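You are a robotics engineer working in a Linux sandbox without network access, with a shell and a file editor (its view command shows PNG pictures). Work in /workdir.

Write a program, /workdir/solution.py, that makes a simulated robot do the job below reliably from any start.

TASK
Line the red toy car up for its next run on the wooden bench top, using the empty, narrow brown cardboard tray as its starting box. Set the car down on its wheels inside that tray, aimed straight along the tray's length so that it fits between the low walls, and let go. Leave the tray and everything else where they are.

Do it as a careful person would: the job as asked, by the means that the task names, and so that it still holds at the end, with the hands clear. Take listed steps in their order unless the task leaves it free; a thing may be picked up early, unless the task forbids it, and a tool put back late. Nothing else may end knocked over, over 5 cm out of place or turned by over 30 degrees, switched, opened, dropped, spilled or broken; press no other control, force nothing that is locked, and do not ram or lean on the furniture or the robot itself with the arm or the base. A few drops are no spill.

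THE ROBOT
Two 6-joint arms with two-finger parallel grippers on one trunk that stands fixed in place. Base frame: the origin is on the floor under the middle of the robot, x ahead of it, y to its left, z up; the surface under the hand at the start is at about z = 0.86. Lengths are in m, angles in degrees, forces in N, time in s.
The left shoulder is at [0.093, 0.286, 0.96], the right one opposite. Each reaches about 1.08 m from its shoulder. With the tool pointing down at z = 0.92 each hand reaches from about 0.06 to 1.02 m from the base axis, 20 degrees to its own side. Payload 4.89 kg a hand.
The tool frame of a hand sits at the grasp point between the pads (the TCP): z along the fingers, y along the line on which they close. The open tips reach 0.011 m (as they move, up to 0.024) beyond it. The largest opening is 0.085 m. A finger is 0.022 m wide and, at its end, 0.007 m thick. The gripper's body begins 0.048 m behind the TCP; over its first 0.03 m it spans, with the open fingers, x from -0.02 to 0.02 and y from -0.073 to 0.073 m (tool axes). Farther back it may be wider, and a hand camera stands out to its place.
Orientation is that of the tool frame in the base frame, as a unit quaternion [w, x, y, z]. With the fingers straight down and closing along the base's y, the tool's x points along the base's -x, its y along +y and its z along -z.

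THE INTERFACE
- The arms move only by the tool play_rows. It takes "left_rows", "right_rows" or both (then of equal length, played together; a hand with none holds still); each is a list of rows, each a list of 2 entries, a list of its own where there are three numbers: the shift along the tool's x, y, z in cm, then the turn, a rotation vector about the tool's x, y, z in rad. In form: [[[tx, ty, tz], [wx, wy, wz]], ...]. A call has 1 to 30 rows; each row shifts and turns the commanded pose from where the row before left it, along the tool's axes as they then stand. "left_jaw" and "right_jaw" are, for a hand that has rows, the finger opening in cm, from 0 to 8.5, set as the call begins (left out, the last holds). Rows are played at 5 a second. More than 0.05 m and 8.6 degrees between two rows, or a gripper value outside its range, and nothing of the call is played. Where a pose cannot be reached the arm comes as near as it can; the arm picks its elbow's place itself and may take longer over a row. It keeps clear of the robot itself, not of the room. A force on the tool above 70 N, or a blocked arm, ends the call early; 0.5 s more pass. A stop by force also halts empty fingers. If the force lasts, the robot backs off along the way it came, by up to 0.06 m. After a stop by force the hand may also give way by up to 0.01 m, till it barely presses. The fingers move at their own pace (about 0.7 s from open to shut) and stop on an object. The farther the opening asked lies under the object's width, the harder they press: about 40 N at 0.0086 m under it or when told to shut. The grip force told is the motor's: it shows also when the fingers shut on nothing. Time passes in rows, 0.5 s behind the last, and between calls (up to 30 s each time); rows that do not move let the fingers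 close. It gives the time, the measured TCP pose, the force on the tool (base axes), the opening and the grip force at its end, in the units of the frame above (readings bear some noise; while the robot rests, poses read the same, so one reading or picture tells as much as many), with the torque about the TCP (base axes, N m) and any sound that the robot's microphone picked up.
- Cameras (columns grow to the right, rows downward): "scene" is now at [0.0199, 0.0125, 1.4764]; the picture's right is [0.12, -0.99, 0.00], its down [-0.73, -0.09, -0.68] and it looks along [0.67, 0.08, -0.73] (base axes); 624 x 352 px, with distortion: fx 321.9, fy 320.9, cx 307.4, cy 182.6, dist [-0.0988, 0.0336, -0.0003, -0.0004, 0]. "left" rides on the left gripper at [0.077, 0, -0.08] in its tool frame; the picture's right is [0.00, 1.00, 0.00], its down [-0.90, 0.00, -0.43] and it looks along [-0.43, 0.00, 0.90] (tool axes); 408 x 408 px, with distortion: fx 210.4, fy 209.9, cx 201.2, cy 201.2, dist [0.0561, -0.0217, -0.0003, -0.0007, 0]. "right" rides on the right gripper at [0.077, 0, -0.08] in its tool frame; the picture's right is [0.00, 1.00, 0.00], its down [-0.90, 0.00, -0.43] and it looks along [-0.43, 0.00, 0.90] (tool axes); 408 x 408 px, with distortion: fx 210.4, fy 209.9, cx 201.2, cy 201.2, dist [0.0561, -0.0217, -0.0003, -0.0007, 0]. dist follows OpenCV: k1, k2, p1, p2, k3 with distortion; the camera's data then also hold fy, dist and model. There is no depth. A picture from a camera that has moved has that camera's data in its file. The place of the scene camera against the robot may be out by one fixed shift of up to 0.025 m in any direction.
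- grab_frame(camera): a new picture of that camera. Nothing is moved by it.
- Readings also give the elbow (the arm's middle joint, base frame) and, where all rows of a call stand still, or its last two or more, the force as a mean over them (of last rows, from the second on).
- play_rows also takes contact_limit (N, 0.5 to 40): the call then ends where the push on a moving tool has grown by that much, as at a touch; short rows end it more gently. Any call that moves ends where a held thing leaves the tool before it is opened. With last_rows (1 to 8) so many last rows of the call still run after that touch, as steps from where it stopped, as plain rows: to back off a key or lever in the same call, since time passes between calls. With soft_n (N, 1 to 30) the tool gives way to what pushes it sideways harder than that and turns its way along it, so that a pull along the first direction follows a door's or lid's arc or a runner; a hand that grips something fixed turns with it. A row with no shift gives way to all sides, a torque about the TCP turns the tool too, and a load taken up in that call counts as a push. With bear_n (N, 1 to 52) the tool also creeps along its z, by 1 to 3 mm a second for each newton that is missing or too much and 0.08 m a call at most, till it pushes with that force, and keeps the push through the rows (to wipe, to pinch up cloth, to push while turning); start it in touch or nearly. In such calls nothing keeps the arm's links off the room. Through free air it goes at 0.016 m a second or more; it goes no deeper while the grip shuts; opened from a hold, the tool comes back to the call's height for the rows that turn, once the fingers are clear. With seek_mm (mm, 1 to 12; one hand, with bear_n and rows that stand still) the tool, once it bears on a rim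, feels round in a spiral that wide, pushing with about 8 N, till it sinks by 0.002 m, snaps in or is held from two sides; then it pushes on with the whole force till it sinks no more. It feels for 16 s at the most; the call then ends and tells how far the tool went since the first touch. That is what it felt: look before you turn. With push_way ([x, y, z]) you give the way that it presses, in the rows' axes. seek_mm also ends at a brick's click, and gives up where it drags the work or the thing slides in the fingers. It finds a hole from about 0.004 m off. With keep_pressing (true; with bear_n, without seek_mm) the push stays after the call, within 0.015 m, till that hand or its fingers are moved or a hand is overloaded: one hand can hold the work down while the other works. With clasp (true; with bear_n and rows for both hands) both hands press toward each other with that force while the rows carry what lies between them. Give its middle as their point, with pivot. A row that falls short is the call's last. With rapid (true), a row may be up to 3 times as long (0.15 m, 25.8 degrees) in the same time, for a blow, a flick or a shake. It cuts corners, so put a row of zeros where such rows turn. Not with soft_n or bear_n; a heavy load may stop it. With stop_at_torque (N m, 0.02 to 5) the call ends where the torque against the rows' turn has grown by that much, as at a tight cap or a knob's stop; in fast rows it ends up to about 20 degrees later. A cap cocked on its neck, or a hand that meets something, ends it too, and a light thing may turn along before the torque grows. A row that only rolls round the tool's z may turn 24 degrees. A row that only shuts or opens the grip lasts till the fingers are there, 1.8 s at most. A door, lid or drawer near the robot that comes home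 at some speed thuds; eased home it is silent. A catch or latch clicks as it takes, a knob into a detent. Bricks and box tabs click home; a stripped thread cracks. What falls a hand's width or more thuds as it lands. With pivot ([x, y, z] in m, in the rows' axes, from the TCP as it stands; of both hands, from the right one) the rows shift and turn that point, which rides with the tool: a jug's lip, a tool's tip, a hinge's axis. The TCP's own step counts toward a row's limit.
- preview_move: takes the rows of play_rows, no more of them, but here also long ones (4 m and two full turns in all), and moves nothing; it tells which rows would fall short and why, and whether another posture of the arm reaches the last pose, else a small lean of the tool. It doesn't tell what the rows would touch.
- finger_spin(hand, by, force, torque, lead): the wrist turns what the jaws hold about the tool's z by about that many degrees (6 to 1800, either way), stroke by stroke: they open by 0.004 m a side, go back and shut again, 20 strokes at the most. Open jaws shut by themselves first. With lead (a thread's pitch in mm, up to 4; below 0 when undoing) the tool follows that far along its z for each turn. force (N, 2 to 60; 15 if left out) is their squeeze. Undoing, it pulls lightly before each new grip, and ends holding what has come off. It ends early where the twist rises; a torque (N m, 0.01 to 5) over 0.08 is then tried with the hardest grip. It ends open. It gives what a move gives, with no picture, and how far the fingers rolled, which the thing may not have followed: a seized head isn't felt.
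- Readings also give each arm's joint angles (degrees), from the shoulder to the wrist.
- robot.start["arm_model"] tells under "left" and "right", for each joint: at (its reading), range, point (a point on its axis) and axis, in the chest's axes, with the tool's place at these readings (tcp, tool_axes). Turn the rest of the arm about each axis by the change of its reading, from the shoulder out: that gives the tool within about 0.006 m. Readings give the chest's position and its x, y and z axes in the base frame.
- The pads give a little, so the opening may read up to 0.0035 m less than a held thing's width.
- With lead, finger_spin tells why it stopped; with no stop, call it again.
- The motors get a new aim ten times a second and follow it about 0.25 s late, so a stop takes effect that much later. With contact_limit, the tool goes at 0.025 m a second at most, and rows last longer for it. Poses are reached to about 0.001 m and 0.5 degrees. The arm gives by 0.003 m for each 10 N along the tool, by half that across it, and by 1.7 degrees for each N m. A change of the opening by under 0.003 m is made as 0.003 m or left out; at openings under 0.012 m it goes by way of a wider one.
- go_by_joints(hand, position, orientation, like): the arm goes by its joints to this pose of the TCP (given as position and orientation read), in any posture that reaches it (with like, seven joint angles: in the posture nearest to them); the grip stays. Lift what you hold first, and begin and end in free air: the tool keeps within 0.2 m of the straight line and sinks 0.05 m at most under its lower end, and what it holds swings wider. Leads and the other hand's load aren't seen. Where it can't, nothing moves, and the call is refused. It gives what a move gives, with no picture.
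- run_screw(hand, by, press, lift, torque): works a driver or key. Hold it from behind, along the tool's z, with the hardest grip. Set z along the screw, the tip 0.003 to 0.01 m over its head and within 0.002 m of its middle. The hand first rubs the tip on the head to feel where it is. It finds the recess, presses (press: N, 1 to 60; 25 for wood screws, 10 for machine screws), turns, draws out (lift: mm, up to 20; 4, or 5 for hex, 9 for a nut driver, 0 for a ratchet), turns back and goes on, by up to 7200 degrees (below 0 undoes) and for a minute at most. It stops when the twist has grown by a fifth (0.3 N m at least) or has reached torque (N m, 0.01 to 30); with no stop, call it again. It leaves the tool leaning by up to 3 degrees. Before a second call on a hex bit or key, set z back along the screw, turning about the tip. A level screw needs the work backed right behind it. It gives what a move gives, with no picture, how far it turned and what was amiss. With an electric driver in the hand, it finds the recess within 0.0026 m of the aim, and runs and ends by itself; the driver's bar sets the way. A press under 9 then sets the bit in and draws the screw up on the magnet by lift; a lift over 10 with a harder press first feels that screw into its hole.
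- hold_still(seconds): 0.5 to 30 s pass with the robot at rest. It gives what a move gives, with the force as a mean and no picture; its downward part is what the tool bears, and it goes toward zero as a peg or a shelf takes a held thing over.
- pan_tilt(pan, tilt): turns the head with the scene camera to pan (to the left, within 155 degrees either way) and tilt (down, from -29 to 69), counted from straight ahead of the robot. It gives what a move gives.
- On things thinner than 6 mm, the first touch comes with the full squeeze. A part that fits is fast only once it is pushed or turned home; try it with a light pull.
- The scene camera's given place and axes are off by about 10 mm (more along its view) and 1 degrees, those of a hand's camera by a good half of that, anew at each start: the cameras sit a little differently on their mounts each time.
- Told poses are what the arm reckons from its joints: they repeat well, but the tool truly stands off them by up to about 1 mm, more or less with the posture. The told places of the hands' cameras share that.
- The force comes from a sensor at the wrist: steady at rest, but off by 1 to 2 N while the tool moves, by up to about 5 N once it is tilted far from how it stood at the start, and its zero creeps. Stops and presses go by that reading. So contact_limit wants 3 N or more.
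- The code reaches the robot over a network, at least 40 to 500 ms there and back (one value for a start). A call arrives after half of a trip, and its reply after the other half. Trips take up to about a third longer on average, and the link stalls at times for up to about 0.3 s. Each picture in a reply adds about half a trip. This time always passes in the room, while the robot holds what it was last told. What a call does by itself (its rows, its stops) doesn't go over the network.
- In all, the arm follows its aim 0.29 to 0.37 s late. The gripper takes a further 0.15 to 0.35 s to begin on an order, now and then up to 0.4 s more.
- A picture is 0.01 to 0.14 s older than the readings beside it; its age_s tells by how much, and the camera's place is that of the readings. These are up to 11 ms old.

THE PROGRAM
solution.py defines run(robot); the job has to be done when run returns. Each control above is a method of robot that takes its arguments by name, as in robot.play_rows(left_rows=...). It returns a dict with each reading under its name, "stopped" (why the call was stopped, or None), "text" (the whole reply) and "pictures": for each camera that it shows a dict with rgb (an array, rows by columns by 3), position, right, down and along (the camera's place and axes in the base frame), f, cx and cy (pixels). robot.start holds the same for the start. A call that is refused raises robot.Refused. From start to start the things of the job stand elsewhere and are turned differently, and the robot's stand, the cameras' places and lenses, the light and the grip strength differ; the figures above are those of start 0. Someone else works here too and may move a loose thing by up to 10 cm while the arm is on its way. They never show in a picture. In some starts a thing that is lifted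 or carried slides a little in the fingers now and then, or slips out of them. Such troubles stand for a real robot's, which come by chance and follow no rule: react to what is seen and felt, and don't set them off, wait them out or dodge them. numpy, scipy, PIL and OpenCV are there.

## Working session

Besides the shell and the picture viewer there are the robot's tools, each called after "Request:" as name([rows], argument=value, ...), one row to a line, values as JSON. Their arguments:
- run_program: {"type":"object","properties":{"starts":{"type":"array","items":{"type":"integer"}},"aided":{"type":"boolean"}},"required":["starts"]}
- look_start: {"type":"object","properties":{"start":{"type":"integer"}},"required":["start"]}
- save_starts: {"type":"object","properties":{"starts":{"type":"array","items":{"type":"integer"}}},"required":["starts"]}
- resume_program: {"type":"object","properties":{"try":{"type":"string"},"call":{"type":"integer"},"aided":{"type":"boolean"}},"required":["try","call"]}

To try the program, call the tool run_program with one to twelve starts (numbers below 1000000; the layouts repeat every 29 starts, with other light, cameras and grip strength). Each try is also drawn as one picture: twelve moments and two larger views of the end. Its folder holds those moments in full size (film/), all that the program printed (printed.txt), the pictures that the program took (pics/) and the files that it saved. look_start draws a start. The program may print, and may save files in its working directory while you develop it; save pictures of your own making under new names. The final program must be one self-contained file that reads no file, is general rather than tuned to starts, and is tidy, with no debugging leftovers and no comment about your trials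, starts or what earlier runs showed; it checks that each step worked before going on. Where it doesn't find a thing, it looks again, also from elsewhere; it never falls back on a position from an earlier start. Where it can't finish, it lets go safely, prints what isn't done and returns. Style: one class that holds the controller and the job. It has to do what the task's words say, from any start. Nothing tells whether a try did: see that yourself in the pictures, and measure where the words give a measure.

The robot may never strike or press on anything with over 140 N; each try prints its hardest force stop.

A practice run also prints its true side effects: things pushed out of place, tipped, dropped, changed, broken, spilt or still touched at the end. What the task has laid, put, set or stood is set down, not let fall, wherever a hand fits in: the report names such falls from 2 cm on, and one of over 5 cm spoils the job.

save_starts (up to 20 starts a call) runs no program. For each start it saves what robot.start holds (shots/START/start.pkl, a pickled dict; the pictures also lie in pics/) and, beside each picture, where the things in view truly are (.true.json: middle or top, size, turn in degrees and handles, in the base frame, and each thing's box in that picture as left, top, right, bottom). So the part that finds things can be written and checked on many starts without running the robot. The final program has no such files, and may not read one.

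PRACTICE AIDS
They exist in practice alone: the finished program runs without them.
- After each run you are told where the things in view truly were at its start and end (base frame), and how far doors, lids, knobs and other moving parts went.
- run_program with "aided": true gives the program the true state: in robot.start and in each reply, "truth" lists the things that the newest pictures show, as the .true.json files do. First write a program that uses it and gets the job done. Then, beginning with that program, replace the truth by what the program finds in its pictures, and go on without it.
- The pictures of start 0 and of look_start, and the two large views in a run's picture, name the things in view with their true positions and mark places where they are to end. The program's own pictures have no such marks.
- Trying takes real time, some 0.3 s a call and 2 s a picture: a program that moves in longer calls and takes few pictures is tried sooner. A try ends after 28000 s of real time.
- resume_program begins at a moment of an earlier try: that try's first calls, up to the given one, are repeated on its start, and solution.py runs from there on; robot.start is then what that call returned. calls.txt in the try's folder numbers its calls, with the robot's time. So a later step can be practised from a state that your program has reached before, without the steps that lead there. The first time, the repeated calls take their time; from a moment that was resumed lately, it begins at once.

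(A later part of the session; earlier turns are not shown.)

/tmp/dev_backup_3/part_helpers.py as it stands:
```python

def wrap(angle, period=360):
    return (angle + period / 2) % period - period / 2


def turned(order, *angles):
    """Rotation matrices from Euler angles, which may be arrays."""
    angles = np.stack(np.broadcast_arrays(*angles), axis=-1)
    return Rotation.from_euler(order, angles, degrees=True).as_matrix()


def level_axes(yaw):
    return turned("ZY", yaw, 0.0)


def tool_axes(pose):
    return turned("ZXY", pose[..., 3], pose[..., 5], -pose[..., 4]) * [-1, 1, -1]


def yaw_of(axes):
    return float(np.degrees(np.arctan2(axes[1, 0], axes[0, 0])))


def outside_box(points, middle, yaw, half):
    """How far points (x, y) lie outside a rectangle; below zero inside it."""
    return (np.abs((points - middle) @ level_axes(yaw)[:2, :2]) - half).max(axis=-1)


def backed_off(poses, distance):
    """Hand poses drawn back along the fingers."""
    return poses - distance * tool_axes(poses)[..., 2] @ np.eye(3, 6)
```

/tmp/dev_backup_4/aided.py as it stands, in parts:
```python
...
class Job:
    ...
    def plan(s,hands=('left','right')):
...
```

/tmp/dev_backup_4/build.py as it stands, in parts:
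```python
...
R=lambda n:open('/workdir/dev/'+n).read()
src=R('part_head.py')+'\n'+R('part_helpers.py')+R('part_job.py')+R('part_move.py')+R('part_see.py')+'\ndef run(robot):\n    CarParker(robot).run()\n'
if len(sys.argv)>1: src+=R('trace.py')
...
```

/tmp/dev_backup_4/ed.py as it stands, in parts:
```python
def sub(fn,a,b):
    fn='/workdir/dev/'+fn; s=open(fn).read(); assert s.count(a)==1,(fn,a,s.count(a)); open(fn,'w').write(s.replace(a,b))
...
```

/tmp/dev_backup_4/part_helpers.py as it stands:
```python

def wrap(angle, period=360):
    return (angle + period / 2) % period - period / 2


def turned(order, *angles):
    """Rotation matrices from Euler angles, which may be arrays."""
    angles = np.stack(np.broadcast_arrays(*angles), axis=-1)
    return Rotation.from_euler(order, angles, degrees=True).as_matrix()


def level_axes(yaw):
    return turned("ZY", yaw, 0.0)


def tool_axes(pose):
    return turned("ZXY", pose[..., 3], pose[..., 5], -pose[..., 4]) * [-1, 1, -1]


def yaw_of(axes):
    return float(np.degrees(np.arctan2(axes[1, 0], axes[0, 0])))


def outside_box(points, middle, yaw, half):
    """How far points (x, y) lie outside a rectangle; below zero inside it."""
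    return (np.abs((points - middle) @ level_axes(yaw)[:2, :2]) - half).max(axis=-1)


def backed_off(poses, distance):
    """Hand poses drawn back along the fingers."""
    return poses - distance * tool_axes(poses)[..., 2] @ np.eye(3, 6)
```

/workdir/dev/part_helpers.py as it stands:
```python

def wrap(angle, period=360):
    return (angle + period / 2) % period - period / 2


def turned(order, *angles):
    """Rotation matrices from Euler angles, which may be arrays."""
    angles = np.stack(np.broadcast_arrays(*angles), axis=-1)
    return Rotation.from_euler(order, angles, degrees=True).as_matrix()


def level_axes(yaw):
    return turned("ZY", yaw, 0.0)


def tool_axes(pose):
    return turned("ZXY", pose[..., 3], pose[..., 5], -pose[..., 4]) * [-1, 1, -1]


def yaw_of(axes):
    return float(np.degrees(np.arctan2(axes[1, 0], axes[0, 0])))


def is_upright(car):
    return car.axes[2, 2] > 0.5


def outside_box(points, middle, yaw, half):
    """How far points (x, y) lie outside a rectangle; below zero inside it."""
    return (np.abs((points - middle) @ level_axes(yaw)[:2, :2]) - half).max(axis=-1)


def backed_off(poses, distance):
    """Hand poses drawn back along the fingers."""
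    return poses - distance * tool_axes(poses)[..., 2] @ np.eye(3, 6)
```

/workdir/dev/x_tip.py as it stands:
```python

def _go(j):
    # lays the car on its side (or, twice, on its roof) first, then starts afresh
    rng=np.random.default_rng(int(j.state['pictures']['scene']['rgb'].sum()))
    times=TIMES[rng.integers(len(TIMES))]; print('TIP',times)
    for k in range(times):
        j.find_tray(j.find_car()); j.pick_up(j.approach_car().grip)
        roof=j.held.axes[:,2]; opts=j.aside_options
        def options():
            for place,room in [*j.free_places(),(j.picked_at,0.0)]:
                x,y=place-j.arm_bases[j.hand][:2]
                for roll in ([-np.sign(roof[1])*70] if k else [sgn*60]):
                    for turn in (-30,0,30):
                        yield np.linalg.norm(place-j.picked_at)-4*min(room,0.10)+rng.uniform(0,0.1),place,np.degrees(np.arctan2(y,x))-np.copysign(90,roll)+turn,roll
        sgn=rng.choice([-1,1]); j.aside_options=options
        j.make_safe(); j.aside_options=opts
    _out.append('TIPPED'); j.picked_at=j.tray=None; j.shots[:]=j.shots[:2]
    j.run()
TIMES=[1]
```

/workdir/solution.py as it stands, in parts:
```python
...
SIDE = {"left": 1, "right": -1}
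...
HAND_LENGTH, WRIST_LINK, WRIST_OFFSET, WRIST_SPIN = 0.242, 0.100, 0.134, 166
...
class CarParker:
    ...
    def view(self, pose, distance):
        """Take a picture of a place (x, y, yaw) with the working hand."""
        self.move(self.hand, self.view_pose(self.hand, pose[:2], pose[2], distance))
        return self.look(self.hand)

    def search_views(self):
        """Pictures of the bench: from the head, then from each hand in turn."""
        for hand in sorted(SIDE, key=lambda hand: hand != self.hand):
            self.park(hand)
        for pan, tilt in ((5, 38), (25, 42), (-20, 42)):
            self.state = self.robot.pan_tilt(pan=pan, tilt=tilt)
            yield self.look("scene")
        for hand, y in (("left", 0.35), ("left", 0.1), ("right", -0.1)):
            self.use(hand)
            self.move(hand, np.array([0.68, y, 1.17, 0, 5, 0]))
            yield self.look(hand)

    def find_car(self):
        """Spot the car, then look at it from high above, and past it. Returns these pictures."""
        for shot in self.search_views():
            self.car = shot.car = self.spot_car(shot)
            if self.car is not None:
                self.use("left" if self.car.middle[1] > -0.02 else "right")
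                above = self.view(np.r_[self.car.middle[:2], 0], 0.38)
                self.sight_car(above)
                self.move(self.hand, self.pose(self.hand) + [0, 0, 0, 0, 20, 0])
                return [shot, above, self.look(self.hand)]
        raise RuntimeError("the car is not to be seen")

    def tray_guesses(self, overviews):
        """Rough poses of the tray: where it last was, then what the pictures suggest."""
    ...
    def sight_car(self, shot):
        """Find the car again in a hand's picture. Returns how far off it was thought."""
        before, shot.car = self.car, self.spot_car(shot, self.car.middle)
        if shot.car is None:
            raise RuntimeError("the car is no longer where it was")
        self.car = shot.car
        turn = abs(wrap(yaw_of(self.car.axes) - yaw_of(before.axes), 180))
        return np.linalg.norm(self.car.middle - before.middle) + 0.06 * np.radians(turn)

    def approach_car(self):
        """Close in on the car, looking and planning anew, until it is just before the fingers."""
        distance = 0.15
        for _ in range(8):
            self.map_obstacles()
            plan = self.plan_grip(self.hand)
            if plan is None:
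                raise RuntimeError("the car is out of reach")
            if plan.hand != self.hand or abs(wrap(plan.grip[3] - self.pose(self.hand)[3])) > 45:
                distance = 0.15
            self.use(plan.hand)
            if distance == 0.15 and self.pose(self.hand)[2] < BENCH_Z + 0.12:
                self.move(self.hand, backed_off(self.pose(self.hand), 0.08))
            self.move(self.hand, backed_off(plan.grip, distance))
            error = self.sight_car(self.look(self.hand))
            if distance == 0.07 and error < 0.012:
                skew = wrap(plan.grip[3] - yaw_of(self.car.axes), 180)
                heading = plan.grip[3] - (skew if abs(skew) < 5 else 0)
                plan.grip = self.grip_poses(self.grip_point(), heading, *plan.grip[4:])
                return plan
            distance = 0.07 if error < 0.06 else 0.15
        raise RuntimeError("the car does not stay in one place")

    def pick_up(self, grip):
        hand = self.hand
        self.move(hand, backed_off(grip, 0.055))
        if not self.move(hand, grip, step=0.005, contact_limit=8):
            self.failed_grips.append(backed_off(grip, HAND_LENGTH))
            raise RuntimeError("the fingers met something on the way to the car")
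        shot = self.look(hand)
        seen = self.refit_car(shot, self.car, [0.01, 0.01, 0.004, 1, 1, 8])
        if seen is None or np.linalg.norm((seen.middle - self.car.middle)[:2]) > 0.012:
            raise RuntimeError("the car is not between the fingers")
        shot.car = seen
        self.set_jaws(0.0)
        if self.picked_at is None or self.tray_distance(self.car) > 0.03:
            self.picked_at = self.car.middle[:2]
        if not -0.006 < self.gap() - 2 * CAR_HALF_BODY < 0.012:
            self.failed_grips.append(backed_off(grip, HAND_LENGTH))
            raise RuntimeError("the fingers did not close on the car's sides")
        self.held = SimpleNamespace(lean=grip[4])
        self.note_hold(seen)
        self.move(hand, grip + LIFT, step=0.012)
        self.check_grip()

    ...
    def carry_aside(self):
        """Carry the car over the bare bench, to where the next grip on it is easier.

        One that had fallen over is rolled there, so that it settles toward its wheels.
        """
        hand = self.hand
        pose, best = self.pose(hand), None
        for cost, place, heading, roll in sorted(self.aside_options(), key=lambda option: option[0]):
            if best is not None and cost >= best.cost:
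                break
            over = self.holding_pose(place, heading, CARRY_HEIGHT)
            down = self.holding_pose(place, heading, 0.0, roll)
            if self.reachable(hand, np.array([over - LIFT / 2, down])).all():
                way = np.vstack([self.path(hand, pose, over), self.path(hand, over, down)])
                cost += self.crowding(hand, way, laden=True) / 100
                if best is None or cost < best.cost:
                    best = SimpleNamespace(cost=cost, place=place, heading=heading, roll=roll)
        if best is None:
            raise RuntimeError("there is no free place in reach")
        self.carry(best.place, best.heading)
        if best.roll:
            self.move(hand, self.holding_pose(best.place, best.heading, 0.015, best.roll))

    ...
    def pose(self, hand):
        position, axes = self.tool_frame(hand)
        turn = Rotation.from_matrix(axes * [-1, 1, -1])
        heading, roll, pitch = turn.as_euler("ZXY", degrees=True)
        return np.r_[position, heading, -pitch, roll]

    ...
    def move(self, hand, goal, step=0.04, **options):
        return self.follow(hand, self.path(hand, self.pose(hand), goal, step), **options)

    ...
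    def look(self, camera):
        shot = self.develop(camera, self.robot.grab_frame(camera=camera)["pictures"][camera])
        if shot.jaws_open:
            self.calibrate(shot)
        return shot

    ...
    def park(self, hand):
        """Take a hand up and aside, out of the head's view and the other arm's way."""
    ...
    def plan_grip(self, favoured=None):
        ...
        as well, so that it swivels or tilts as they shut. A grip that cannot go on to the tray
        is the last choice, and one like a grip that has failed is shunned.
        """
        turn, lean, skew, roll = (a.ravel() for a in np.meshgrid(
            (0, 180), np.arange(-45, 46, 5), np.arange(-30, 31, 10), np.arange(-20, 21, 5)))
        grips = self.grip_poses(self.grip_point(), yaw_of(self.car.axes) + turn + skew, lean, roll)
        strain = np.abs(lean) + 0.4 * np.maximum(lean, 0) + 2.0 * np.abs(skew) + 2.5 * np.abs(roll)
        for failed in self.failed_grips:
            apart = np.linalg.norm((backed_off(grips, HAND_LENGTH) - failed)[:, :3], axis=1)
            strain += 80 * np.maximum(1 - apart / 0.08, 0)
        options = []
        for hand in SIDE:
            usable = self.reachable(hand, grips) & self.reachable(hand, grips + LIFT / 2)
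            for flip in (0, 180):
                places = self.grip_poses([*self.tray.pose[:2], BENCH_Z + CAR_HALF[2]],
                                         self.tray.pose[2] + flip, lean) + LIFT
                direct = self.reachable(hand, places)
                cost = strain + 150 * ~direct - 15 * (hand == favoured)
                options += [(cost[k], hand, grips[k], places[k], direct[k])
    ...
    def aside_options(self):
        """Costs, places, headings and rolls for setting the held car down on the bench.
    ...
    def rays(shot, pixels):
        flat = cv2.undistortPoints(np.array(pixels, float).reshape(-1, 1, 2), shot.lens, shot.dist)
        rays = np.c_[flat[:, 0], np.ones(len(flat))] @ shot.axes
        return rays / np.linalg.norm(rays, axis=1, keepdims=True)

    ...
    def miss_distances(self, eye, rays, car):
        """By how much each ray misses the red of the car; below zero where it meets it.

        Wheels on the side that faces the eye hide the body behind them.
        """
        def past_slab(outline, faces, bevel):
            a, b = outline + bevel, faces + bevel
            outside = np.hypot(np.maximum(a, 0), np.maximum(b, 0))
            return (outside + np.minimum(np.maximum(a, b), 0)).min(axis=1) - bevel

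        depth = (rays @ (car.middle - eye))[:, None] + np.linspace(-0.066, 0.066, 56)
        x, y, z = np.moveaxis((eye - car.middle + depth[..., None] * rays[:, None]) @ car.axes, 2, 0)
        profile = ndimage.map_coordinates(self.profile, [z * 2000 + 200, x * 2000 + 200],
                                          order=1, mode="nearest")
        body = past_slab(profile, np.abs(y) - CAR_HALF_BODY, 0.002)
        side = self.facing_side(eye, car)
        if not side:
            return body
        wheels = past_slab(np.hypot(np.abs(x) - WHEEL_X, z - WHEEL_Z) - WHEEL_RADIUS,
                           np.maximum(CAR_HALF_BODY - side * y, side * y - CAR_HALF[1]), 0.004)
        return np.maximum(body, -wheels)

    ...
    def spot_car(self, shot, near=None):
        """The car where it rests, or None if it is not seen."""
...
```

View /tmp/a.png

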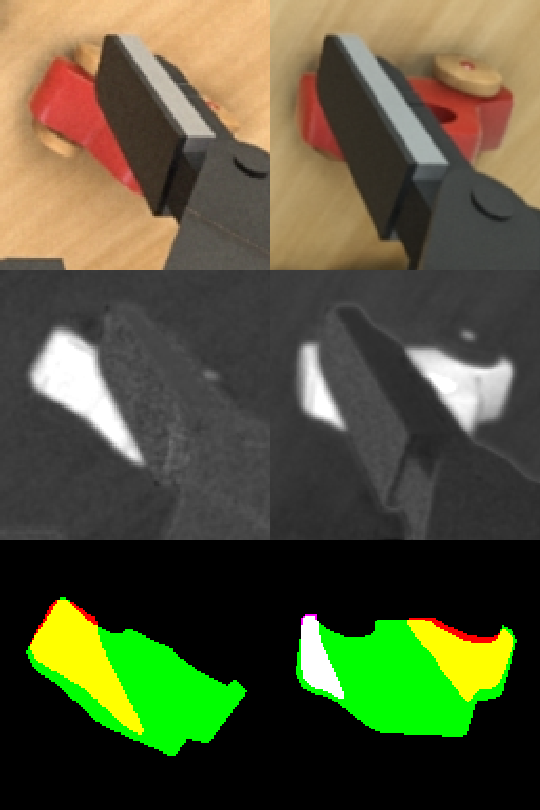

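```bash
cd /workdir/dev && cp -r /workdir/dev /tmp/dev_backup_5 && cat ed.py build.py && python3 - <<'E'
from ed import *
sub(J,'''            error = self.sight_car(self.look(self.hand))
            if distance == 0.07''','''            error = self.sight_car(self.look(self.hand))
            if error is None:
                self.give_up_grip(plan.grip, "the car is no longer where it was")
            if distance == 0.07''')
sub(J,'''        """Find the car again in a hand's picture. Returns how far off it was thought."""
        before, shot.car = self.car, self.spot_car(shot, self.car.middle)
        if shot.car is None:
            raise RuntimeError("the car is no longer where it was")
''','''        """Find the car again in a hand's picture. Returns how far off it was thought, if seen."""
        before, shot.car = self.car, self.spot_car(shot, self.car.middle)
        if shot.car is None:
            return None
''')
sub(J,'''                above = self.view(np.r_[self.car.middle[:2], 0], 0.38)
                self.sight_car(above)
                self.move(self.hand, self.pose(self.hand) + [0, 0, 0, 0, 20, 0])
                return [shot, above, self.look(self.hand)]
''','''                above = self.view(np.r_[self.car.middle[:2], 0], 0.38)
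                seen = self.sight_car(above) is not None
                self.move(self.hand, self.pose(self.hand) + [0, 0, 0, 0, 20, 0])
                ahead = self.look(self.hand)
                if seen or self.sight_car(ahead) is not None:
                    return [shot, above, ahead]
''')
sub(J,'''        for hand in sorted(SIDE, key=lambda hand: hand != self.hand):
            self.park(hand)
        for pan, tilt in ((5, 38), (25, 42), (-20, 42)):
            self.state''','''        for pan, tilt in ((5, 38), (25, 42), (-20, 42)):
            for hand in sorted(SIDE, key=lambda hand: hand != self.hand):
                self.park(hand)
            self.state''')
sub(J,'''            self.failed_grips.append(backed_off(grip, HAND_LENGTH))
            raise RuntimeError("the fingers met something on the way to the car")
''','''            self.give_up_grip(grip, "the fingers met something on the way to the car")
''')
sub(J,'''            raise RuntimeError("the car is not between the fingers")
''','''            self.give_up_grip(grip, "the car is not between the fingers")
''')
sub(J,'''            self.failed_grips.append(backed_off(grip, HAND_LENGTH))
            raise RuntimeError("the fingers did not close on the car's sides")
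''','''            self.give_up_grip(grip, "the fingers did not close on the car's sides")
''')
sub(J,'''    def pick_up(self, grip):
''','''    def give_up_grip(self, grip, reason):
        """End the attempt, and see to it that the next one comes at the car from elsewhere."""
        self.failed_grips.append(grip)
        raise RuntimeError(reason)

    def pick_up(self, grip):
''')
sub(M,'''            apart = np.linalg.norm((backed_off(grips, HAND_LENGTH) - failed)[:, :3], axis=1)
            strain += 80 * np.maximum(1 - apart / 0.08, 0)
''','''            apart = np.linalg.norm(wrist_mark(grips) - wrist_mark(failed), axis=1)
            strain += 80 * np.maximum(1 - apart / 0.08, 0)
''')
sub('part_helpers.py','''def backed_off(''','''def wrist_mark(poses):
    """A point beside the wrist, which tells grips apart by their place, lean and heading."""
    return poses[..., :3] + tool_axes(poses) @ [0.04, 0, -HAND_LENGTH]


def backed_off(''')
sub(J,'''        for cost, place, heading, roll in sorted(self.aside_options(), key=lambda option: option[0]):
''','''        options = sorted(self.aside_options(), key=lambda option: option[0])
        for cost, place, heading, roll in options:
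''')
sub(S,'''        x, y, z = np.moveaxis((eye - car.middle + depth[..., None] * rays[:, None]) @ car.axes, 2, 0)
''','''        points = eye + depth[..., None] * rays[:, None]
        x, y, z = np.moveaxis((points - car.middle) @ car.axes, 2, 0)
''')
E
python3 build.py && awk 'length>100' ../solution.py; grep -n -B3 -A1 "# ----" ../solution.py | head -60; grep -n -B4 "^class\|^def wrap\|^def run" ../solution.py
```

```text
def sub(fn,a,b):
    fn='/workdir/dev/'+fn; s=open(fn).read(); assert s.count(a)==1,(fn,a,s.count(a)); open(fn,'w').write(s.replace(a,b))
def cut(fn,start,end,new):
    fn='/workdir/dev/'+fn; s=open(fn).read(); i=s.index(start); j=s.index(end,i) if end else len(s); open(fn,'w').write(s[:i]+new+s[j:])
J,M,S,H='part_job.py','part_move.py','part_see.py','part_head.py'
import sys
R=lambda n:open('/workdir/dev/'+n).read()
src=R('part_head.py')+'\n'+R('part_helpers.py')+R('part_job.py')+R('part_move.py')+R('part_see.py')+'\ndef run(robot):\n    CarParker(robot).run()\n'
if len(sys.argv)>1: src+=R('trace.py')
if len(sys.argv)>2: src+=R(sys.argv[2])
open('/workdir/solution.py','w').write(src)
132-        for hand in SIDE:
133-            self.develop(hand, robot.start["pictures"][hand])
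134-
135:    # ----------------------------------------------------------------- the job
136-
--
474-        if best.roll:
475-            self.move(hand, self.holding_pose(best.place, best.heading, 0.015, best.roll))
476-
477:    # ------------------------------------------------------------------ motion
478-
--
578-        if np.linalg.norm(pose[:3] - goal[:3]) > 0.01:
579-            self.move(hand, goal)
580-
581:    # ---------------------------------------------------------------- planning
582-
--
704-        pose[:3] = [*(place[:2] - car.middle[:2]), height - self.clearance(car)]
705-        return pose
706-
707:    # ---------------------------------------------------------------- pictures
708-
--
796-    def sample(image, uv):
797-        return cv2.remap(image.astype(np.float32), uv, None, cv2.INTER_LINEAR)
798-
799:    # ----------------------------------------------------------------- the car
800-
--
937-        return max((car for car in found if car.overlap > 0.3), key=lambda car: car.overlap,
938-                   default=None)
939-
940:    # ---------------------------------------------------------------- the tray
941-
--
1011-            hidden |= self.silhouette(shot, shot.car.middle, shot.car.axes, [*BODY, *WHEELS])
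1012-        return ndimage.binary_dilation(hidden, iterations=3)
1013-
1014:    # --------------------------------------------------------------- the bench
1015-
74-GOOD_FIT = 45  # cost of an outline fit up to which no other pose of the car is tried
75-ATTEMPTS = 8
76-
77-
78:def wrap(angle, period=360):
--
115-    """Hand poses drawn back along the fingers."""
116-    return poses - distance * tool_axes(poses)[..., 2] @ np.eye(3, 6)
117-
118-
119:class CarParker:
--
1122-        roomy = (room > 0.08) & (np.linalg.norm(places - self.picked_at, axis=-1) < 0.2)
1123-        return zip(places[roomy], room[roomy])
1124-
1125-
1126:def run(robot):
```

```bash
cd /workdir/dev && python3 build.py dev x_tip.py && cat trace.py summ.py
```

```text
# ---- development tracing
import pickle, time
_out=[]; _log=[]
def _f(x):
    if isinstance(x,SimpleNamespace):
        d=vars(x)
        if 'rgb' in d or 'light' in d: return 'shot'
        if 'middle' in d: return f"car{np.round(x.middle,4)} yaw {yaw_of(x.axes):.1f} tilt {np.degrees(np.arccos(min(1,x.axes[2,2]))):.1f} cost {d.get('cost',0):.0f} ov {d.get('overlap',0):.2f}"
        if 'clear' in d: return f"tray{np.round(x.pose,4)} sc {x.scale:.3f} merit {x.merit:.2f} seen {x.seen:.2f} clear {x.clear:.2f}"
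        if 'grip' in d: return f"plan {x.hand} cost {x.cost:.0f} {np.round(x.grip,3)} -> {x.heading:.0f}"
    if isinstance(x,np.ndarray): return str(np.round(x,3))
    return str(x)
def _wrap(name,args=False):
    fn=getattr(CarParker,name)
    def w(self,*a,**k):
        r=fn(self,*a,**k)
        _out.append(f"{self.state['time']:6.1f} {name}({', '.join(map(_f,a[args:])) if args is not False else ''}) {_f(r)}")
        return r
    setattr(CarParker,name,w)
for n in ('spot_car','refit_car','plan_grip','tray_has_moved','touch_down','shows_parked','sight_car','carry_aside','let_go'): _wrap(n)
_wrap('fit_tray',2)
_poses=[]
_follow=CarParker.follow
def _fol(self,hand,poses,**o):
    _poses.append((hand,np.vstack([self.pose(hand),poses]),self.held is not None,len(_log)))
    return _follow(self,hand,poses,**o)
CarParker.follow=_fol
class _Proxy:
    def __init__(s,r): s.r=r; s.start=r.start; s.Refused=r.Refused; s.last=r.start
    def __getattr__(s,n):
        fn=getattr(s.r,n)
        def w(**k):
            o=fn(**k)
            if n=='grab_frame':
                _log.append(dict(cam=k['camera'],pic=o['pictures'][k['camera']],truth=o.get('truth'),state={a:b for a,b in s.last.items() if a not in('pictures','truth','text')}))
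                _out.append(f"       pic {len(_log)-1} {k['camera']} "+' '.join(f"TRUE {t['name']} {t.get('top',t.get('centre'))} {t['yaw']} {t.get('tilt','')}" for t in o.get('truth') or [] if t['name']=='toy car' or (t['name']=='egg tray' and 'top' in t)))
            else:
                s.last=o
                if o.get('stopped'): _out.append(f"{o['time']:6.1f} STOP {o['stopped'][:90]}")
            return o
        return w
def run(robot):
    np.set_printoptions(suppress=True,linewidth=200)
    j=CarParker(_Proxy(robot))
    try: _go(j)
    finally:
        open('trace.txt','w').write('\n'.join(_out)+'\n'); pickle.dump(dict(start={k:v for k,v in robot.start.items()},log=_log,poses=_poses),open('log.pkl','wb'))
def _go(j): j.run()
import pickle,numpy as np,sys,glob,re
for f in sorted(glob.glob(f'/workdir/runs/{sys.argv[1]}_start*'),key=lambda s:int(s.split('start')[1])):
    try: d=pickle.load(open(f+'/log.pkl','rb'))
    except Exception as e: print(f,'nolog'); continue
    tr=open(f+'/trace.txt').read()
    first={};moved=set();sl=[];gripped=False;out=[]
    for i,l in enumerate(d['log']):
        s=l['state']
        hand=l['cam']
        if hand!='scene' and s[hand+'_finger_gap']<0.05: gripped=True
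        for t in l['truth'] or []:
            if 'centre' not in t or t['name'] in('sugar cube',): continue
            if t['name']=='toy car' and gripped:
                if hand!='scene' and 0.03<s[hand+'_finger_gap']<0.05: sl.append(round((s[hand+'_position'][2]-t['centre'][2])*1000))
                continue
            p=np.array(t['centre']); q=first.setdefault(t['name'],p)
            if np.linalg.norm(p-q)>0.004 and t['name'] in ('toy car','egg tray','rubber duck','sponge','egg boiler','kitchen scale','bottle of boiled water') and t['name'] not in moved:
                moved.add(t['name']); out.append(f"MOVED {t['name']} pic{i} {np.round(p-q,3)}")
    cl=[float(x) for x in re.findall(r'fit_tray\(0.012, 3.*clear ([\d.-]+)',tr)]
    cl2=[float(x) for x in re.findall(r'fit_tray\(0.(?:12|03),.*clear ([\d.-]+)',tr)]
    co=[int(x) for x in re.findall(r'spot_car.*cost (\d+)',tr)]
    ov=[float(x) for x in re.findall(r'refit_car.*ov ([\d.]+)',tr)]
    print(f.split('/')[-1],'pics',len(d['log']),'hang',sl and (sl[0],max(sl)),'clr',cl,cl2,'spotcost',max(co or [0]),'minov',min(ov or [1]),'corr',tr.count('tray_has_moved() True'),*out)
    if 'poses' in d:
        import importlib.util
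        if 'S' not in globals():
            spec=importlib.util.spec_from_file_location('sol','/workdir/solution.py'); S=importlib.util.module_from_spec(spec); spec.loader.exec_module(S)
        T={}
        for tt in [d['start'].get('truth')]+[l['truth'] for l in d['log']]:
            for t in tt or []:
                if 'centre' in t: T.setdefault(t['name'],np.array(t['centre'][:2]))
        if 'egg boiler lid' not in T: continue
        B=T['egg boiler lid']
        obs={'boiler':[(B,0.09,0.99),(B,0.045,1.03),(B+[-0.06,0.077],0.025,0.90)],'bottle':[(B+[0.232,0.08],0.03,0.99),(B+[0.232,0.08],0.018,1.022)],'duck':[(T.get('rubber duck',B*0),0.042,0.935)],'sugar':[(B+[0.366,0.186],0.07,0.885)],'bowl':[(B+[0.416,0.433],0.07,0.92)]}
        def cyl(p,c,r,z1):
            dd=np.linalg.norm(p[...,:2]-c,axis=-1)-r; h=p[...,2]-z1
            return np.hypot(np.maximum(dd,0),np.maximum(h,0))+np.minimum(np.maximum(dd,h),0)
        res={}; J=S.CarParker.__new__(S.CarParker); J.arm_bases={'left':np.array([.06,.42,.96]),'right':np.array([.06,-.42,.96])}
        for hand,P,held,k in d['poses']:
            b=P[:,None,:3]+np.einsum('pij,bj->pbi',S.tool_axes(P),S.HAND_BALLS[:,:3]); r=S.HAND_BALLS[:,3]
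            b=np.concatenate([b,J.link_points(hand,P).transpose(1,0,2)],1); r=np.r_[r,[0.055]*5]
            if held:
                e=np.stack([P[:,:3]+x*S.level_axes(P[:,3])[...,0]-[0,0,0.02] for x in(-.035,.035)],1); b=np.concatenate([b,e],1); r=np.r_[r,0.035,0.035]
            for n,cs in obs.items():
                g=min((cyl(b,*c)-r).min() for c in cs)
                if g<res.get(n,(9,))[0]: res[n]=(g,k)
        print('      clear',' '.join(f"{n} {g*1000:.0f}@{k}" for n,(g,k) in res.items() if g<0.05), re.findall(r'plan (\w+ cost [-\d]+) \[[^\]]*?([-\d.]+ +[-\d.]+ +[-\d.]+) *\]',tr)[-1])
```

Request:
run_program(starts=[91,92,94,95], aided=true)

```text
start 91: the program ran to its end; ended at 419 s after 200 calls; force stops 0; side effects: toy car tipped; picture: runs/020_start91/film.png
truly, at the start (base frame, m): toy car middle [0.919, 0.185, 0.891], turned -176.0 degrees; egg tray top [0.839, 0.308, 0.864], turned -133.0 degrees; sponge middle [0.575, -0.165, 0.876]; egg boiler start button middle [0.718, -0.149, 0.894], slid to -0.0 (shut 0.0, open 0.002); egg boiler lid middle [0.778, -0.227, 0.974], turned to -0.0 degrees (shut 0.0, open 105.0); egg tray middle [0.839, 0.308, 0.871], turned -133.0 degrees; rubber duck middle [0.719, 0.111, 0.898], turned 135.0 degrees; egg boiler middle [0.778, -0.226, 0.897], turned -135.0 degrees
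truly, at the end (base frame, m): toy car middle [0.847, 0.173, 0.889], turned 72.0 degrees; egg tray top [0.839, 0.308, 0.864], turned -133.0 degrees; rubber duck middle [0.719, 0.111, 0.898], turned 135.0 degrees; egg tray middle [0.839, 0.308, 0.871], turned -133.0 degrees; lid middle [1.01, -0.147, 1.013], turned -135.0 degrees; egg boiler lid middle [0.778, -0.227, 0.974], turned to -0.0 degrees (shut 0.0, open 105.0); bottle of boiled water middle [1.01, -0.147, 0.939], turned -135.0 degrees; right bench top drawer middle [0.691, -0.048, 0.704], slid to 0.0 (shut 0.0, open 0.52); egg boiler middle [0.778, -0.226, 0.897], turned -135.0 degrees; sponge middle [0.575, -0.165, 0.876]; kitchen scale middle [1.082, 0.417, 0.869], turned 135.0 degrees; china bowl middle [1.194, 0.206, 0.888], turned 135.0 degrees; sugar box middle [1.144, -0.041, 0.87], turned -135.0 degrees
truly, parts that move: egg boiler start button slides from 0 (shut) to 2 (open) mm: -0 at the start, -0 to -0 on the way, -0 at the end; egg boiler lid turns from 0 (shut) to 105 (open) degrees: -0 at the start, -0 to -0 on the way, -0 at the end; buckwheat dispenser crank turns from 0 (shut) to 360 (open) degrees: 0 at the start, 0 to 0 on the way, 0 at the end; kitchen scale tare button slides from 0 (shut) to 2 (open) mm: -0 at the start, -0 to -0 on the way, -0 at the end; right bench top drawer slides from 0 (shut) to 520 (open) mm: 0 at the start, 0 to 0 on the way, 0 at the end
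TIP 1
Setback: the fingers did not close on the car's sides
Setback: the fingers did not close on the car's sides
Setback: the fingers did not close on the car's sides
Setback: the car is no longer where it was
Setback: the fingers did not close on the car's sides
Setback: the fingers did not close on the car's sides
Setback: the car does not stay in one place
Setback: the car does not stay in one place
Not done: the car is not lined up in the tray.

start 92: the program ran to its end; ended at 113 s after 77 calls; force stops 0; side effects: none; picture: runs/020_start92/film.png
truly, at the start (base frame, m): toy car middle [0.87, 0.013, 0.891], turned 154.0 degrees; egg tray top [0.756, 0.163, 0.864], turned 81.0 degrees; sponge middle [0.61, -0.2, 0.876]; egg boiler start button middle [0.753, -0.185, 0.894], slid to -0.0 (shut 0.0, open 0.002); egg boiler lid middle [0.813, -0.262, 0.974], turned to -0.0 degrees (shut 0.0, open 105.0); rubber duck middle [0.566, 0.057, 0.898], turned 135.0 degrees; egg boiler middle [0.813, -0.262, 0.897], turned -135.0 degrees; egg tray middle [0.756, 0.163, 0.871], turned 81.0 degrees
truly, at the end (base frame, m): toy car middle [0.756, 0.163, 0.895], turned 81.0 degrees; egg tray top [0.756, 0.163, 0.864], turned 81.0 degrees; sponge middle [0.61, -0.2, 0.876]
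truly, parts that move: egg boiler start button slides from 0 (shut) to 2 (open) mm: -0 at the start, -0 to -0 on the way, -0 at the end; egg boiler lid turns from 0 (shut) to 105 (open) degrees: -0 at the start, -0 to -0 on the way, -0 at the end; right bench top drawer slides from 0 (shut) to 520 (open) mm: 0 at the start, 0 to 0 on the way, 0 at the end; buckwheat dispenser crank turns from 0 (shut) to 360 (open) degrees: 0 at the start, 0 to 0 on the way, 0 at the end
TIP 1
Setback: stopped in row 12 (left hand): the held thing left the tool; the commanded pose is now the measured one
Done: the car stands on its wheels in the tray, along its length.

start 94: the program ran to its end; ended at 371 s after 178 calls; force stops 0; side effects: toy car tipped; picture: runs/020_start94/film.png
truly, at the start (base frame, m): toy car middle [0.812, 0.06, 0.891], turned 3.0 degrees; egg tray top [0.676, 0.228, 0.864], turned 133.0 degrees; sponge middle [0.575, -0.165, 0.876]; egg boiler start button middle [0.718, -0.149, 0.894], slid to -0.0 (shut 0.0, open 0.002); egg boiler lid middle [0.778, -0.227, 0.974], turned to -0.0 degrees (shut 0.0, open 105.0); egg tray middle [0.676, 0.228, 0.871], turned 133.0 degrees; rubber duck middle [0.534, 0.088, 0.898], turned 135.0 degrees; egg boiler middle [0.778, -0.226, 0.897], turned -135.0 degrees
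truly, at the end (base frame, m): toy car middle [0.788, 0.151, 0.889], turned -141.0 degrees; egg tray top [0.676, 0.228, 0.864], turned 133.0 degrees; egg tray middle [0.676, 0.228, 0.871], turned 133.0 degrees; rubber duck middle [0.534, 0.088, 0.898], turned 135.0 degrees; lid middle [1.01, -0.147, 1.013], turned -135.0 degrees; egg boiler lid middle [0.778, -0.227, 0.974], turned to -0.0 degrees (shut 0.0, open 105.0); bottle of boiled water middle [1.01, -0.147, 0.939], turned -135.0 degrees; right bench top drawer middle [0.691, -0.048, 0.704], slid to 0.0 (shut 0.0, open 0.52); egg boiler middle [0.778, -0.226, 0.897], turned -135.0 degrees; sponge middle [0.575, -0.165, 0.876]; sugar box middle [1.144, -0.041, 0.87], turned -135.0 degrees; china bowl middle [1.194, 0.206, 0.888], turned 135.0 degrees; kitchen scale middle [1.082, 0.417, 0.869], turned 135.0 degrees
truly, parts that move: egg boiler start button slides from 0 (shut) to 2 (open) mm: -0 at the start, -0 to -0 on the way, -0 at the end; egg boiler lid turns from 0 (shut) to 105 (open) degrees: -0 at the start, -0 to -0 on the way, -0 at the end; buckwheat dispenser crank turns from 0 (shut) to 360 (open) degrees: 0 at the start, 0 to 0 on the way, 0 at the end; right bench top drawer slides from 0 (shut) to 520 (open) mm: 0 at the start, 0 to 0 on the way, 0 at the end
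TIP 1
Setback: the fingers did not close on the car's sides
Setback: the fingers did not close on the car's sides
Setback: the car is no longer where it was
Setback: the fingers did not close on the car's sides
Setback: the fingers did not close on the car's sides
Setback: the fingers did not close on the car's sides
Setback: the car is no longer where it was
Setback: stopped in row 3 (left hand): the held thing left the tool; the commanded pose is now the measured one
Not done: the car is not lined up in the tray.

start 95: the program ran to its end; ended at 479 s after 201 calls; force stops 0; side effects: toy car tipped; picture: runs/020_start95/film.png
truly, at the start (base frame, m): toy car middle [0.842, 0.07, 0.891], turned 14.0 degrees; egg tray top [0.715, 0.228, 0.864], turned 73.0 degrees; sponge middle [0.61, -0.2, 0.876]; egg boiler lid middle [0.813, -0.262, 0.974], turned to -0.0 degrees (shut 0.0, open 105.0); egg boiler start button middle [0.753, -0.185, 0.894], slid to -0.0 (shut 0.0, open 0.002); rubber duck middle [0.559, 0.063, 0.898], turned 135.0 degrees; egg tray middle [0.715, 0.228, 0.871], turned 73.0 degrees; egg boiler middle [0.813, -0.262, 0.897], turned -135.0 degrees
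truly, at the end (base frame, m): toy car middle [0.815, 0.124, 0.889], turned 46.0 degrees; egg tray top [0.715, 0.228, 0.864], turned 73.0 degrees; egg tray middle [0.715, 0.228, 0.871], turned 73.0 degrees; rubber duck middle [0.559, 0.063, 0.898], turned 135.0 degrees; right bench top drawer middle [0.727, -0.083, 0.704], slid to 0.0 (shut 0.0, open 0.52); egg boiler lid middle [0.813, -0.262, 0.974], turned to -0.0 degrees (shut 0.0, open 105.0); lid middle [1.045, -0.182, 1.013], turned -135.0 degrees; sponge middle [0.61, -0.2, 0.876]; bottle of boiled water middle [1.045, -0.182, 0.939], turned -135.0 degrees; egg boiler middle [0.813, -0.262, 0.897], turned -135.0 degrees; kitchen scale middle [1.117, 0.382, 0.869], turned 135.0 degrees
truly, parts that move: egg boiler lid turns from 0 (shut) to 105 (open) degrees: -0 at the start, -0 to -0 on the way, -0 at the end; egg boiler start button slides from 0 (shut) to 2 (open) mm: -0 at the start, -0 to -0 on the way, -0 at the end; right bench top drawer slides from 0 (shut) to 520 (open) mm: 0 at the start, 0 to 0 on the way, 0 at the end; buckwheat dispenser crank turns from 0 (shut) to 360 (open) degrees: 0 at the start, 0 to 0 on the way, 0 at the end
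TIP 1
Setback: the fingers did not close on the car's sides
Setback: the fingers did not close on the car's sides
Setback: the car is no longer where it was
Setback: the car is no longer where it was
Setback: the fingers did not close on the car's sides
Setback: the fingers did not close on the car's sides
Setback: the car is not between the fingers
Setback: stopped in row 3 (left hand): the held thing left the tool; the commanded pose is now the measured one
Not done: the car is not lined up in the tray.
```

```bash
cd /workdir/runs && sed -n '/TIPPED/,$p' 020_start94/trace.txt | cut -c1-200 | head -90; ls 020_start94 020_start94/film; grep -n "" 020_start94/calls.txt | sed -n 25,70p | cut -c1-200
```

```text
TIPPED
       pic 10 scene TRUE toy car [0.804, 0.132, 0.889] -143.0 111 TRUE egg tray [0.676, 0.228, 0.864] 133.0 
  63.4 spot_car() car[0.7934 0.1516 0.891 ] yaw -138.5 tilt 0.0 cost 48 ov 0.49
       pic 11 left TRUE toy car [0.804, 0.132, 0.889] -143.0 111 TRUE egg tray [0.676, 0.228, 0.864] 133.0 
  68.1 spot_car() car[0.8046 0.1315 0.8909] yaw -143.3 tilt 115.4 cost 5 ov 0.66
  68.1 sight_car() 0.028034687412765526
       pic 12 left TRUE toy car [0.804, 0.132, 0.889] -143.0 111 TRUE egg tray [0.676, 0.228, 0.864] 133.0 
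  72.2 plan_grip() plan left cost 7 [ 0.801  0.137  0.906 36.734  0.     0.   ] -> 310
       pic 13 left TRUE toy car [0.804, 0.132, 0.889] -143.0 111 TRUE egg tray [0.676, 0.228, 0.864] 133.0 
  79.8 spot_car() car[0.804  0.1337 0.894 ] yaw -139.7 tilt 118.5 cost 15 ov 0.73
  79.8 fit_tray(0.12, 60) tray[  0.6751   0.2301 133.25  ] sc 0.990 merit 0.85 seen 1.00 clear 0.85
  79.8 plan_grip() plan left cost -8 [ 0.801  0.137  0.906 36.734  0.     0.   ] -> 313
       pic 14 left TRUE toy car [0.804, 0.132, 0.889] -143.0 111 TRUE egg tray [0.676, 0.228, 0.864] 133.0 
  85.9 spot_car() car[0.8052 0.1344 0.8911] yaw -142.9 tilt 107.9 cost 6 ov 0.64
  85.9 sight_car() 0.0033901296916756143
  85.9 plan_grip() plan left cost -8 [ 0.801  0.14   0.906 37.133  0.     0.   ] -> 313
       pic 15 left TRUE toy car [0.804, 0.132, 0.889] -143.0 111 TRUE egg tray [0.676, 0.228, 0.864] 133.0 
  88.8 spot_car() car[0.8065 0.1349 0.8902] yaw -142.8 tilt 108.8 cost 10 ov 0.57
  88.8 sight_car() 0.0016371235372283311
       pic 16 left TRUE toy car [0.804, 0.132, 0.889] -143.0 111 TRUE egg tray [0.676, 0.228, 0.864] 133.0 
  94.5 refit_car() car[0.8044 0.1317 0.8899] yaw -142.6 tilt 110.6 cost 47 ov 0.43
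 103.0 let_go() None
       pic 17 scene TRUE toy car [0.803, 0.133, 0.889] -143.0 111 TRUE egg tray [0.676, 0.228, 0.864] 133.0 
 109.2 spot_car() car[0.7949 0.1536 0.891 ] yaw -139.2 tilt 0.0 cost 49 ov 0.46
       pic 18 left TRUE toy car [0.803, 0.133, 0.889] -143.0 111 TRUE egg tray [0.676, 0.228, 0.864] 133.0 
 114.0 spot_car() car[0.8037 0.1326 0.8906] yaw -143.4 tilt 114.5 cost 6 ov 0.67
 114.0 sight_car() 0.027232084298346795
       pic 19 left TRUE toy car [0.803, 0.133, 0.889] -143.0 111 TRUE egg tray [0.676, 0.228, 0.864] 133.0 
 117.3 plan_grip() plan left cost -4 [   0.8      0.138    0.906 -143.377    0.       0.   ] -> 313
       pic 20 left TRUE toy car [0.803, 0.133, 0.889] -143.0 111 TRUE egg tray [0.676, 0.228, 0.864] 133.0 
 121.6 spot_car() car[0.8037 0.1332 0.892 ] yaw -141.9 tilt 118.9 cost 14 ov 0.78
 121.6 fit_tray(0.12, 60) tray[  0.6753   0.2298 133.25  ] sc 0.990 merit 0.83 seen 1.00 clear 0.83
 121.6 plan_grip() plan left cost -4 [   0.8      0.138    0.906 -143.377    0.       0.   ] -> 313
       pic 21 left TRUE toy car [0.803, 0.133, 0.889] -143.0 111 TRUE egg tray [0.676, 0.228, 0.864] 133.0 
 127.6 spot_car() car[0.8029 0.1343 0.8906] yaw -142.4 tilt 108.3 cost 9 ov 0.76
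 127.6 sight_car() 0.0028536863937465313
 127.6 plan_grip() plan left cost -4 [   0.799    0.14     0.906 -142.427    0.       0.   ] -> 313
       pic 22 left TRUE toy car [0.803, 0.133, 0.889] -143.0 111 TRUE egg tray [0.676, 0.228, 0.864] 133.0 
 131.1 spot_car() car[0.8032 0.135  0.8905] yaw -143.1 tilt 109.3 cost 12 ov 0.75
 131.1 sight_car() 0.0014567497386039664
       pic 23 left TRUE toy car [0.803, 0.133, 0.889] -143.0 111 TRUE egg tray [0.676, 0.228, 0.864] 133.0 
 137.1 refit_car() car[0.804  0.1343 0.8884] yaw -143.4 tilt 110.8 cost 25 ov 0.69
 145.4 let_go() None
       pic 24 scene TRUE toy car [0.802, 0.135, 0.889] -143.0 111 TRUE egg tray [0.676, 0.228, 0.864] 133.0 
 153.2 spot_car() car[0.7977 0.159  0.891 ] yaw 37.2 tilt 0.0 cost 47 ov 0.48
       pic 25 left TRUE toy car [0.802, 0.135, 0.889] -143.0 111 TRUE egg tray [0.676, 0.228, 0.864] 133.0 
 158.0 spot_car() car[0.8009 0.1347 0.891 ] yaw -143.6 tilt 114.6 cost 5 ov 0.66
 158.0 sight_car() 0.025303153683344216
       pic 26 left TRUE toy car [0.802, 0.135, 0.889] -143.0 111 TRUE egg tray [0.676, 0.228, 0.864] 133.0 
 161.9 plan_grip() plan left cost 19 [ 0.793  0.137  0.908 36.423 15.     0.   ] -> 313
       pic 27 left TRUE toy car [0.802, 0.135, 0.889] -143.0 111 TRUE egg tray [0.676, 0.228, 0.864] 133.0 
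 165.4 spot_car() car[0.8022 0.1351 0.8924] yaw -141.2 tilt 118.9 cost 14 ov 0.79
 165.4 fit_tray(0.12, 60) tray[  0.6748   0.2298 133.25  ] sc 0.990 merit 0.83 seen 1.00 clear 0.83
 165.4 plan_grip() plan left cost 19 [ 0.793  0.137  0.908 36.423 15.     0.   ] -> 313
       pic 28 left TRUE toy car [0.802, 0.135, 0.889] -143.0 111 TRUE egg tray [0.676, 0.228, 0.864] 133.0 
 171.1 spot_car() None
 171.1 sight_car() None
       pic 29 scene TRUE toy car [0.802, 0.135, 0.889] -143.0 111 TRUE egg tray [0.676, 0.228, 0.864] 133.0 
 177.4 spot_car() car[0.7995 0.1605 0.891 ] yaw 39.7 tilt 0.0 cost 46 ov 0.49
       pic 30 left TRUE toy car [0.802, 0.135, 0.889] -143.0 111 TRUE egg tray [0.676, 0.228, 0.864] 133.0 
 181.4 spot_car() car[0.8016 0.134  0.8911] yaw -143.8 tilt 115.2 cost 5 ov 0.65
 181.4 sight_car() 0.030224192697657724
       pic 31 left TRUE toy car [0.802, 0.135, 0.889] -143.0 111 TRUE egg tray [0.676, 0.228, 0.864] 133.0 
 184.6 plan_grip() plan left cost 20 [   0.804    0.143    0.909 -143.779   20.       0.   ] -> 313
       pic 32 left TRUE toy car [0.802, 0.135, 0.889] -143.0 111 TRUE egg tray [0.676, 0.228, 0.864] 133.0 
 188.2 spot_car() car[0.8025 0.1345 0.8922] yaw -140.9 tilt 118.6 cost 14 ov 0.78
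 188.2 fit_tray(0.12, 60) tray[  0.6753   0.2298 133.25  ] sc 0.995 merit 0.83 seen 1.00 clear 0.83
 188.2 plan_grip() plan left cost 20 [   0.804    0.143    0.909 -143.779   20.       0.   ] -> 313
       pic 33 left TRUE toy car [0.802, 0.135, 0.889] -143.0 111 TRUE egg tray [0.676, 0.228, 0.864] 133.0 
 194.7 spot_car() car[0.8    0.1341 0.8901] yaw -144.3 tilt 112.6 cost 8 ov 0.77
 194.7 sight_car() 0.0024517732315692234
 194.7 plan_grip() plan left cost 20 [   0.802    0.144    0.908 -144.344   20.       0.   ] -> 313
       pic 34 left TRUE toy car [0.802, 0.135, 0.889] -143.0 111 TRUE egg tray [0.676, 0.228, 0.864] 133.0 
 198.2 spot_car() car[0.8006 0.136  0.8897] yaw -145.0 tilt 111.6 cost 19 ov 0.75
 198.2 sight_car() 0.00266965454063713
       pic 35 left TRUE toy car [0.802, 0.135, 0.889] -143.0 111 TRUE egg tray [0.676, 0.228, 0.864] 133.0 
 204.3 refit_car() car[0.8065 0.1367 0.8903] yaw -142.9 tilt 112.5 cost 25 ov 0.72
 212.4 let_go() None
       pic 36 scene TRUE toy car [0.8, 0.136, 0.889] -143.0 111 TRUE egg tray [0.676, 0.228, 0.864] 133.0 
 220.2 spot_car() car[0.7906 0.1568 0.891 ] yaw -138.5 tilt 0.0 cost 48 ov 0.49
       pic 37 left TRUE toy car [0.8, 0.136, 0.889] -143.0 111 TRUE egg tray [0.676, 0.228, 0.864] 133.0 
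 224.9 spot_car() car[0.8005 0.1363 0.8904] yaw -143.5 tilt 114.8 cost 6 ov 0.67
 224.9 sight_car() 0.02809478335973989
       pic 38 left TRUE toy car [0.8, 0.136, 0.889] -143.0 111 TRUE egg tray [0.676, 0.228, 0.864] 133.0 
 228.3 plan_grip() plan left cost 36 [  0.794   0.146   0.905  36.479   0.    -15.   ] -> 313
       pic 39 left TRUE toy car [0.8, 0.136, 0.889] -143.0 111 TRUE egg tray [0.676, 0.228, 0.864] 133.0 
 232.8 spot_car() car[0.8012 0.1365 0.8919] yaw -140.5 tilt 118.5 cost 12 ov 0.79
 232.8 fit_tray(0.12, 60) tray[  0.6751   0.2301 133.25  ] sc 0.995 merit 0.84 seen 1.00 clear 0.84
 232.8 plan_grip() plan left cost 36 [  0.794   0.146   0.905  36.479   0.    -15.   ] -> 313
       pic 40 left TRUE toy car [0.8, 0.136, 0.889] -143.0 111 TRUE egg tray [0.676, 0.228, 0.864] 133.0 
020_start94:
calls.txt
film
film.png
log.pkl
pics
printed.txt
solution.py
trace.txt

020_start94/film:
00_0s.png
01_20s.png
02_50s.png
03_72s.png
04_98s.png
05_117s.png
06_154s.png
07_188s.png
08_220s.png
09_263s.png
10_325s.png
11_371s.png
25:25 47.2 s play_rows
26:26 49.9 s play_rows
27:27 51.4 s play_rows
28:28 53.3 s play_rows
29:29 55.0 s play_rows
30:30 56.6 s play_rows
31:31 62.1 s play_rows
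32:32 63.4 s pan_tilt
33:33 63.6 s grab_frame
34:34 68.1 s play_rows
35:35 68.4 s grab_frame
36:36 72.2 s play_rows
37:37 72.4 s grab_frame
38:38 79.8 s play_rows
39:39 80.1 s grab_frame
40:40 85.9 s play_rows
41:41 86.1 s grab_frame
42:42 88.8 s play_rows
43:43 89.1 s grab_frame
44:44 91.4 s play_rows
45:45 94.5 s play_rows
46:46 94.7 s grab_frame
47:47 97.6 s play_rows
48:48 99.7 s play_rows
49:49 101.6 s play_rows
50:50 103.0 s play_rows
51:51 104.5 s play_rows
52:52 108.0 s play_rows
53:53 109.2 s pan_tilt
54:54 109.5 s grab_frame
55:55 114.0 s play_rows
56:56 114.2 s grab_frame
57:57 117.3 s play_rows
58:58 117.5 s grab_frame
59:59 121.6 s play_rows
60:60 121.8 s grab_frame
61:61 127.6 s play_rows
62:62 127.9 s grab_frame
63:63 131.1 s play_rows
64:64 131.4 s grab_frame
65:65 133.8 s play_rows
66:66 137.1 s play_rows
67:67 137.3 s grab_frame
68:68 140.1 s play_rows
69:69 142.0 s play_rows
70:70 143.9 s play_rows
```

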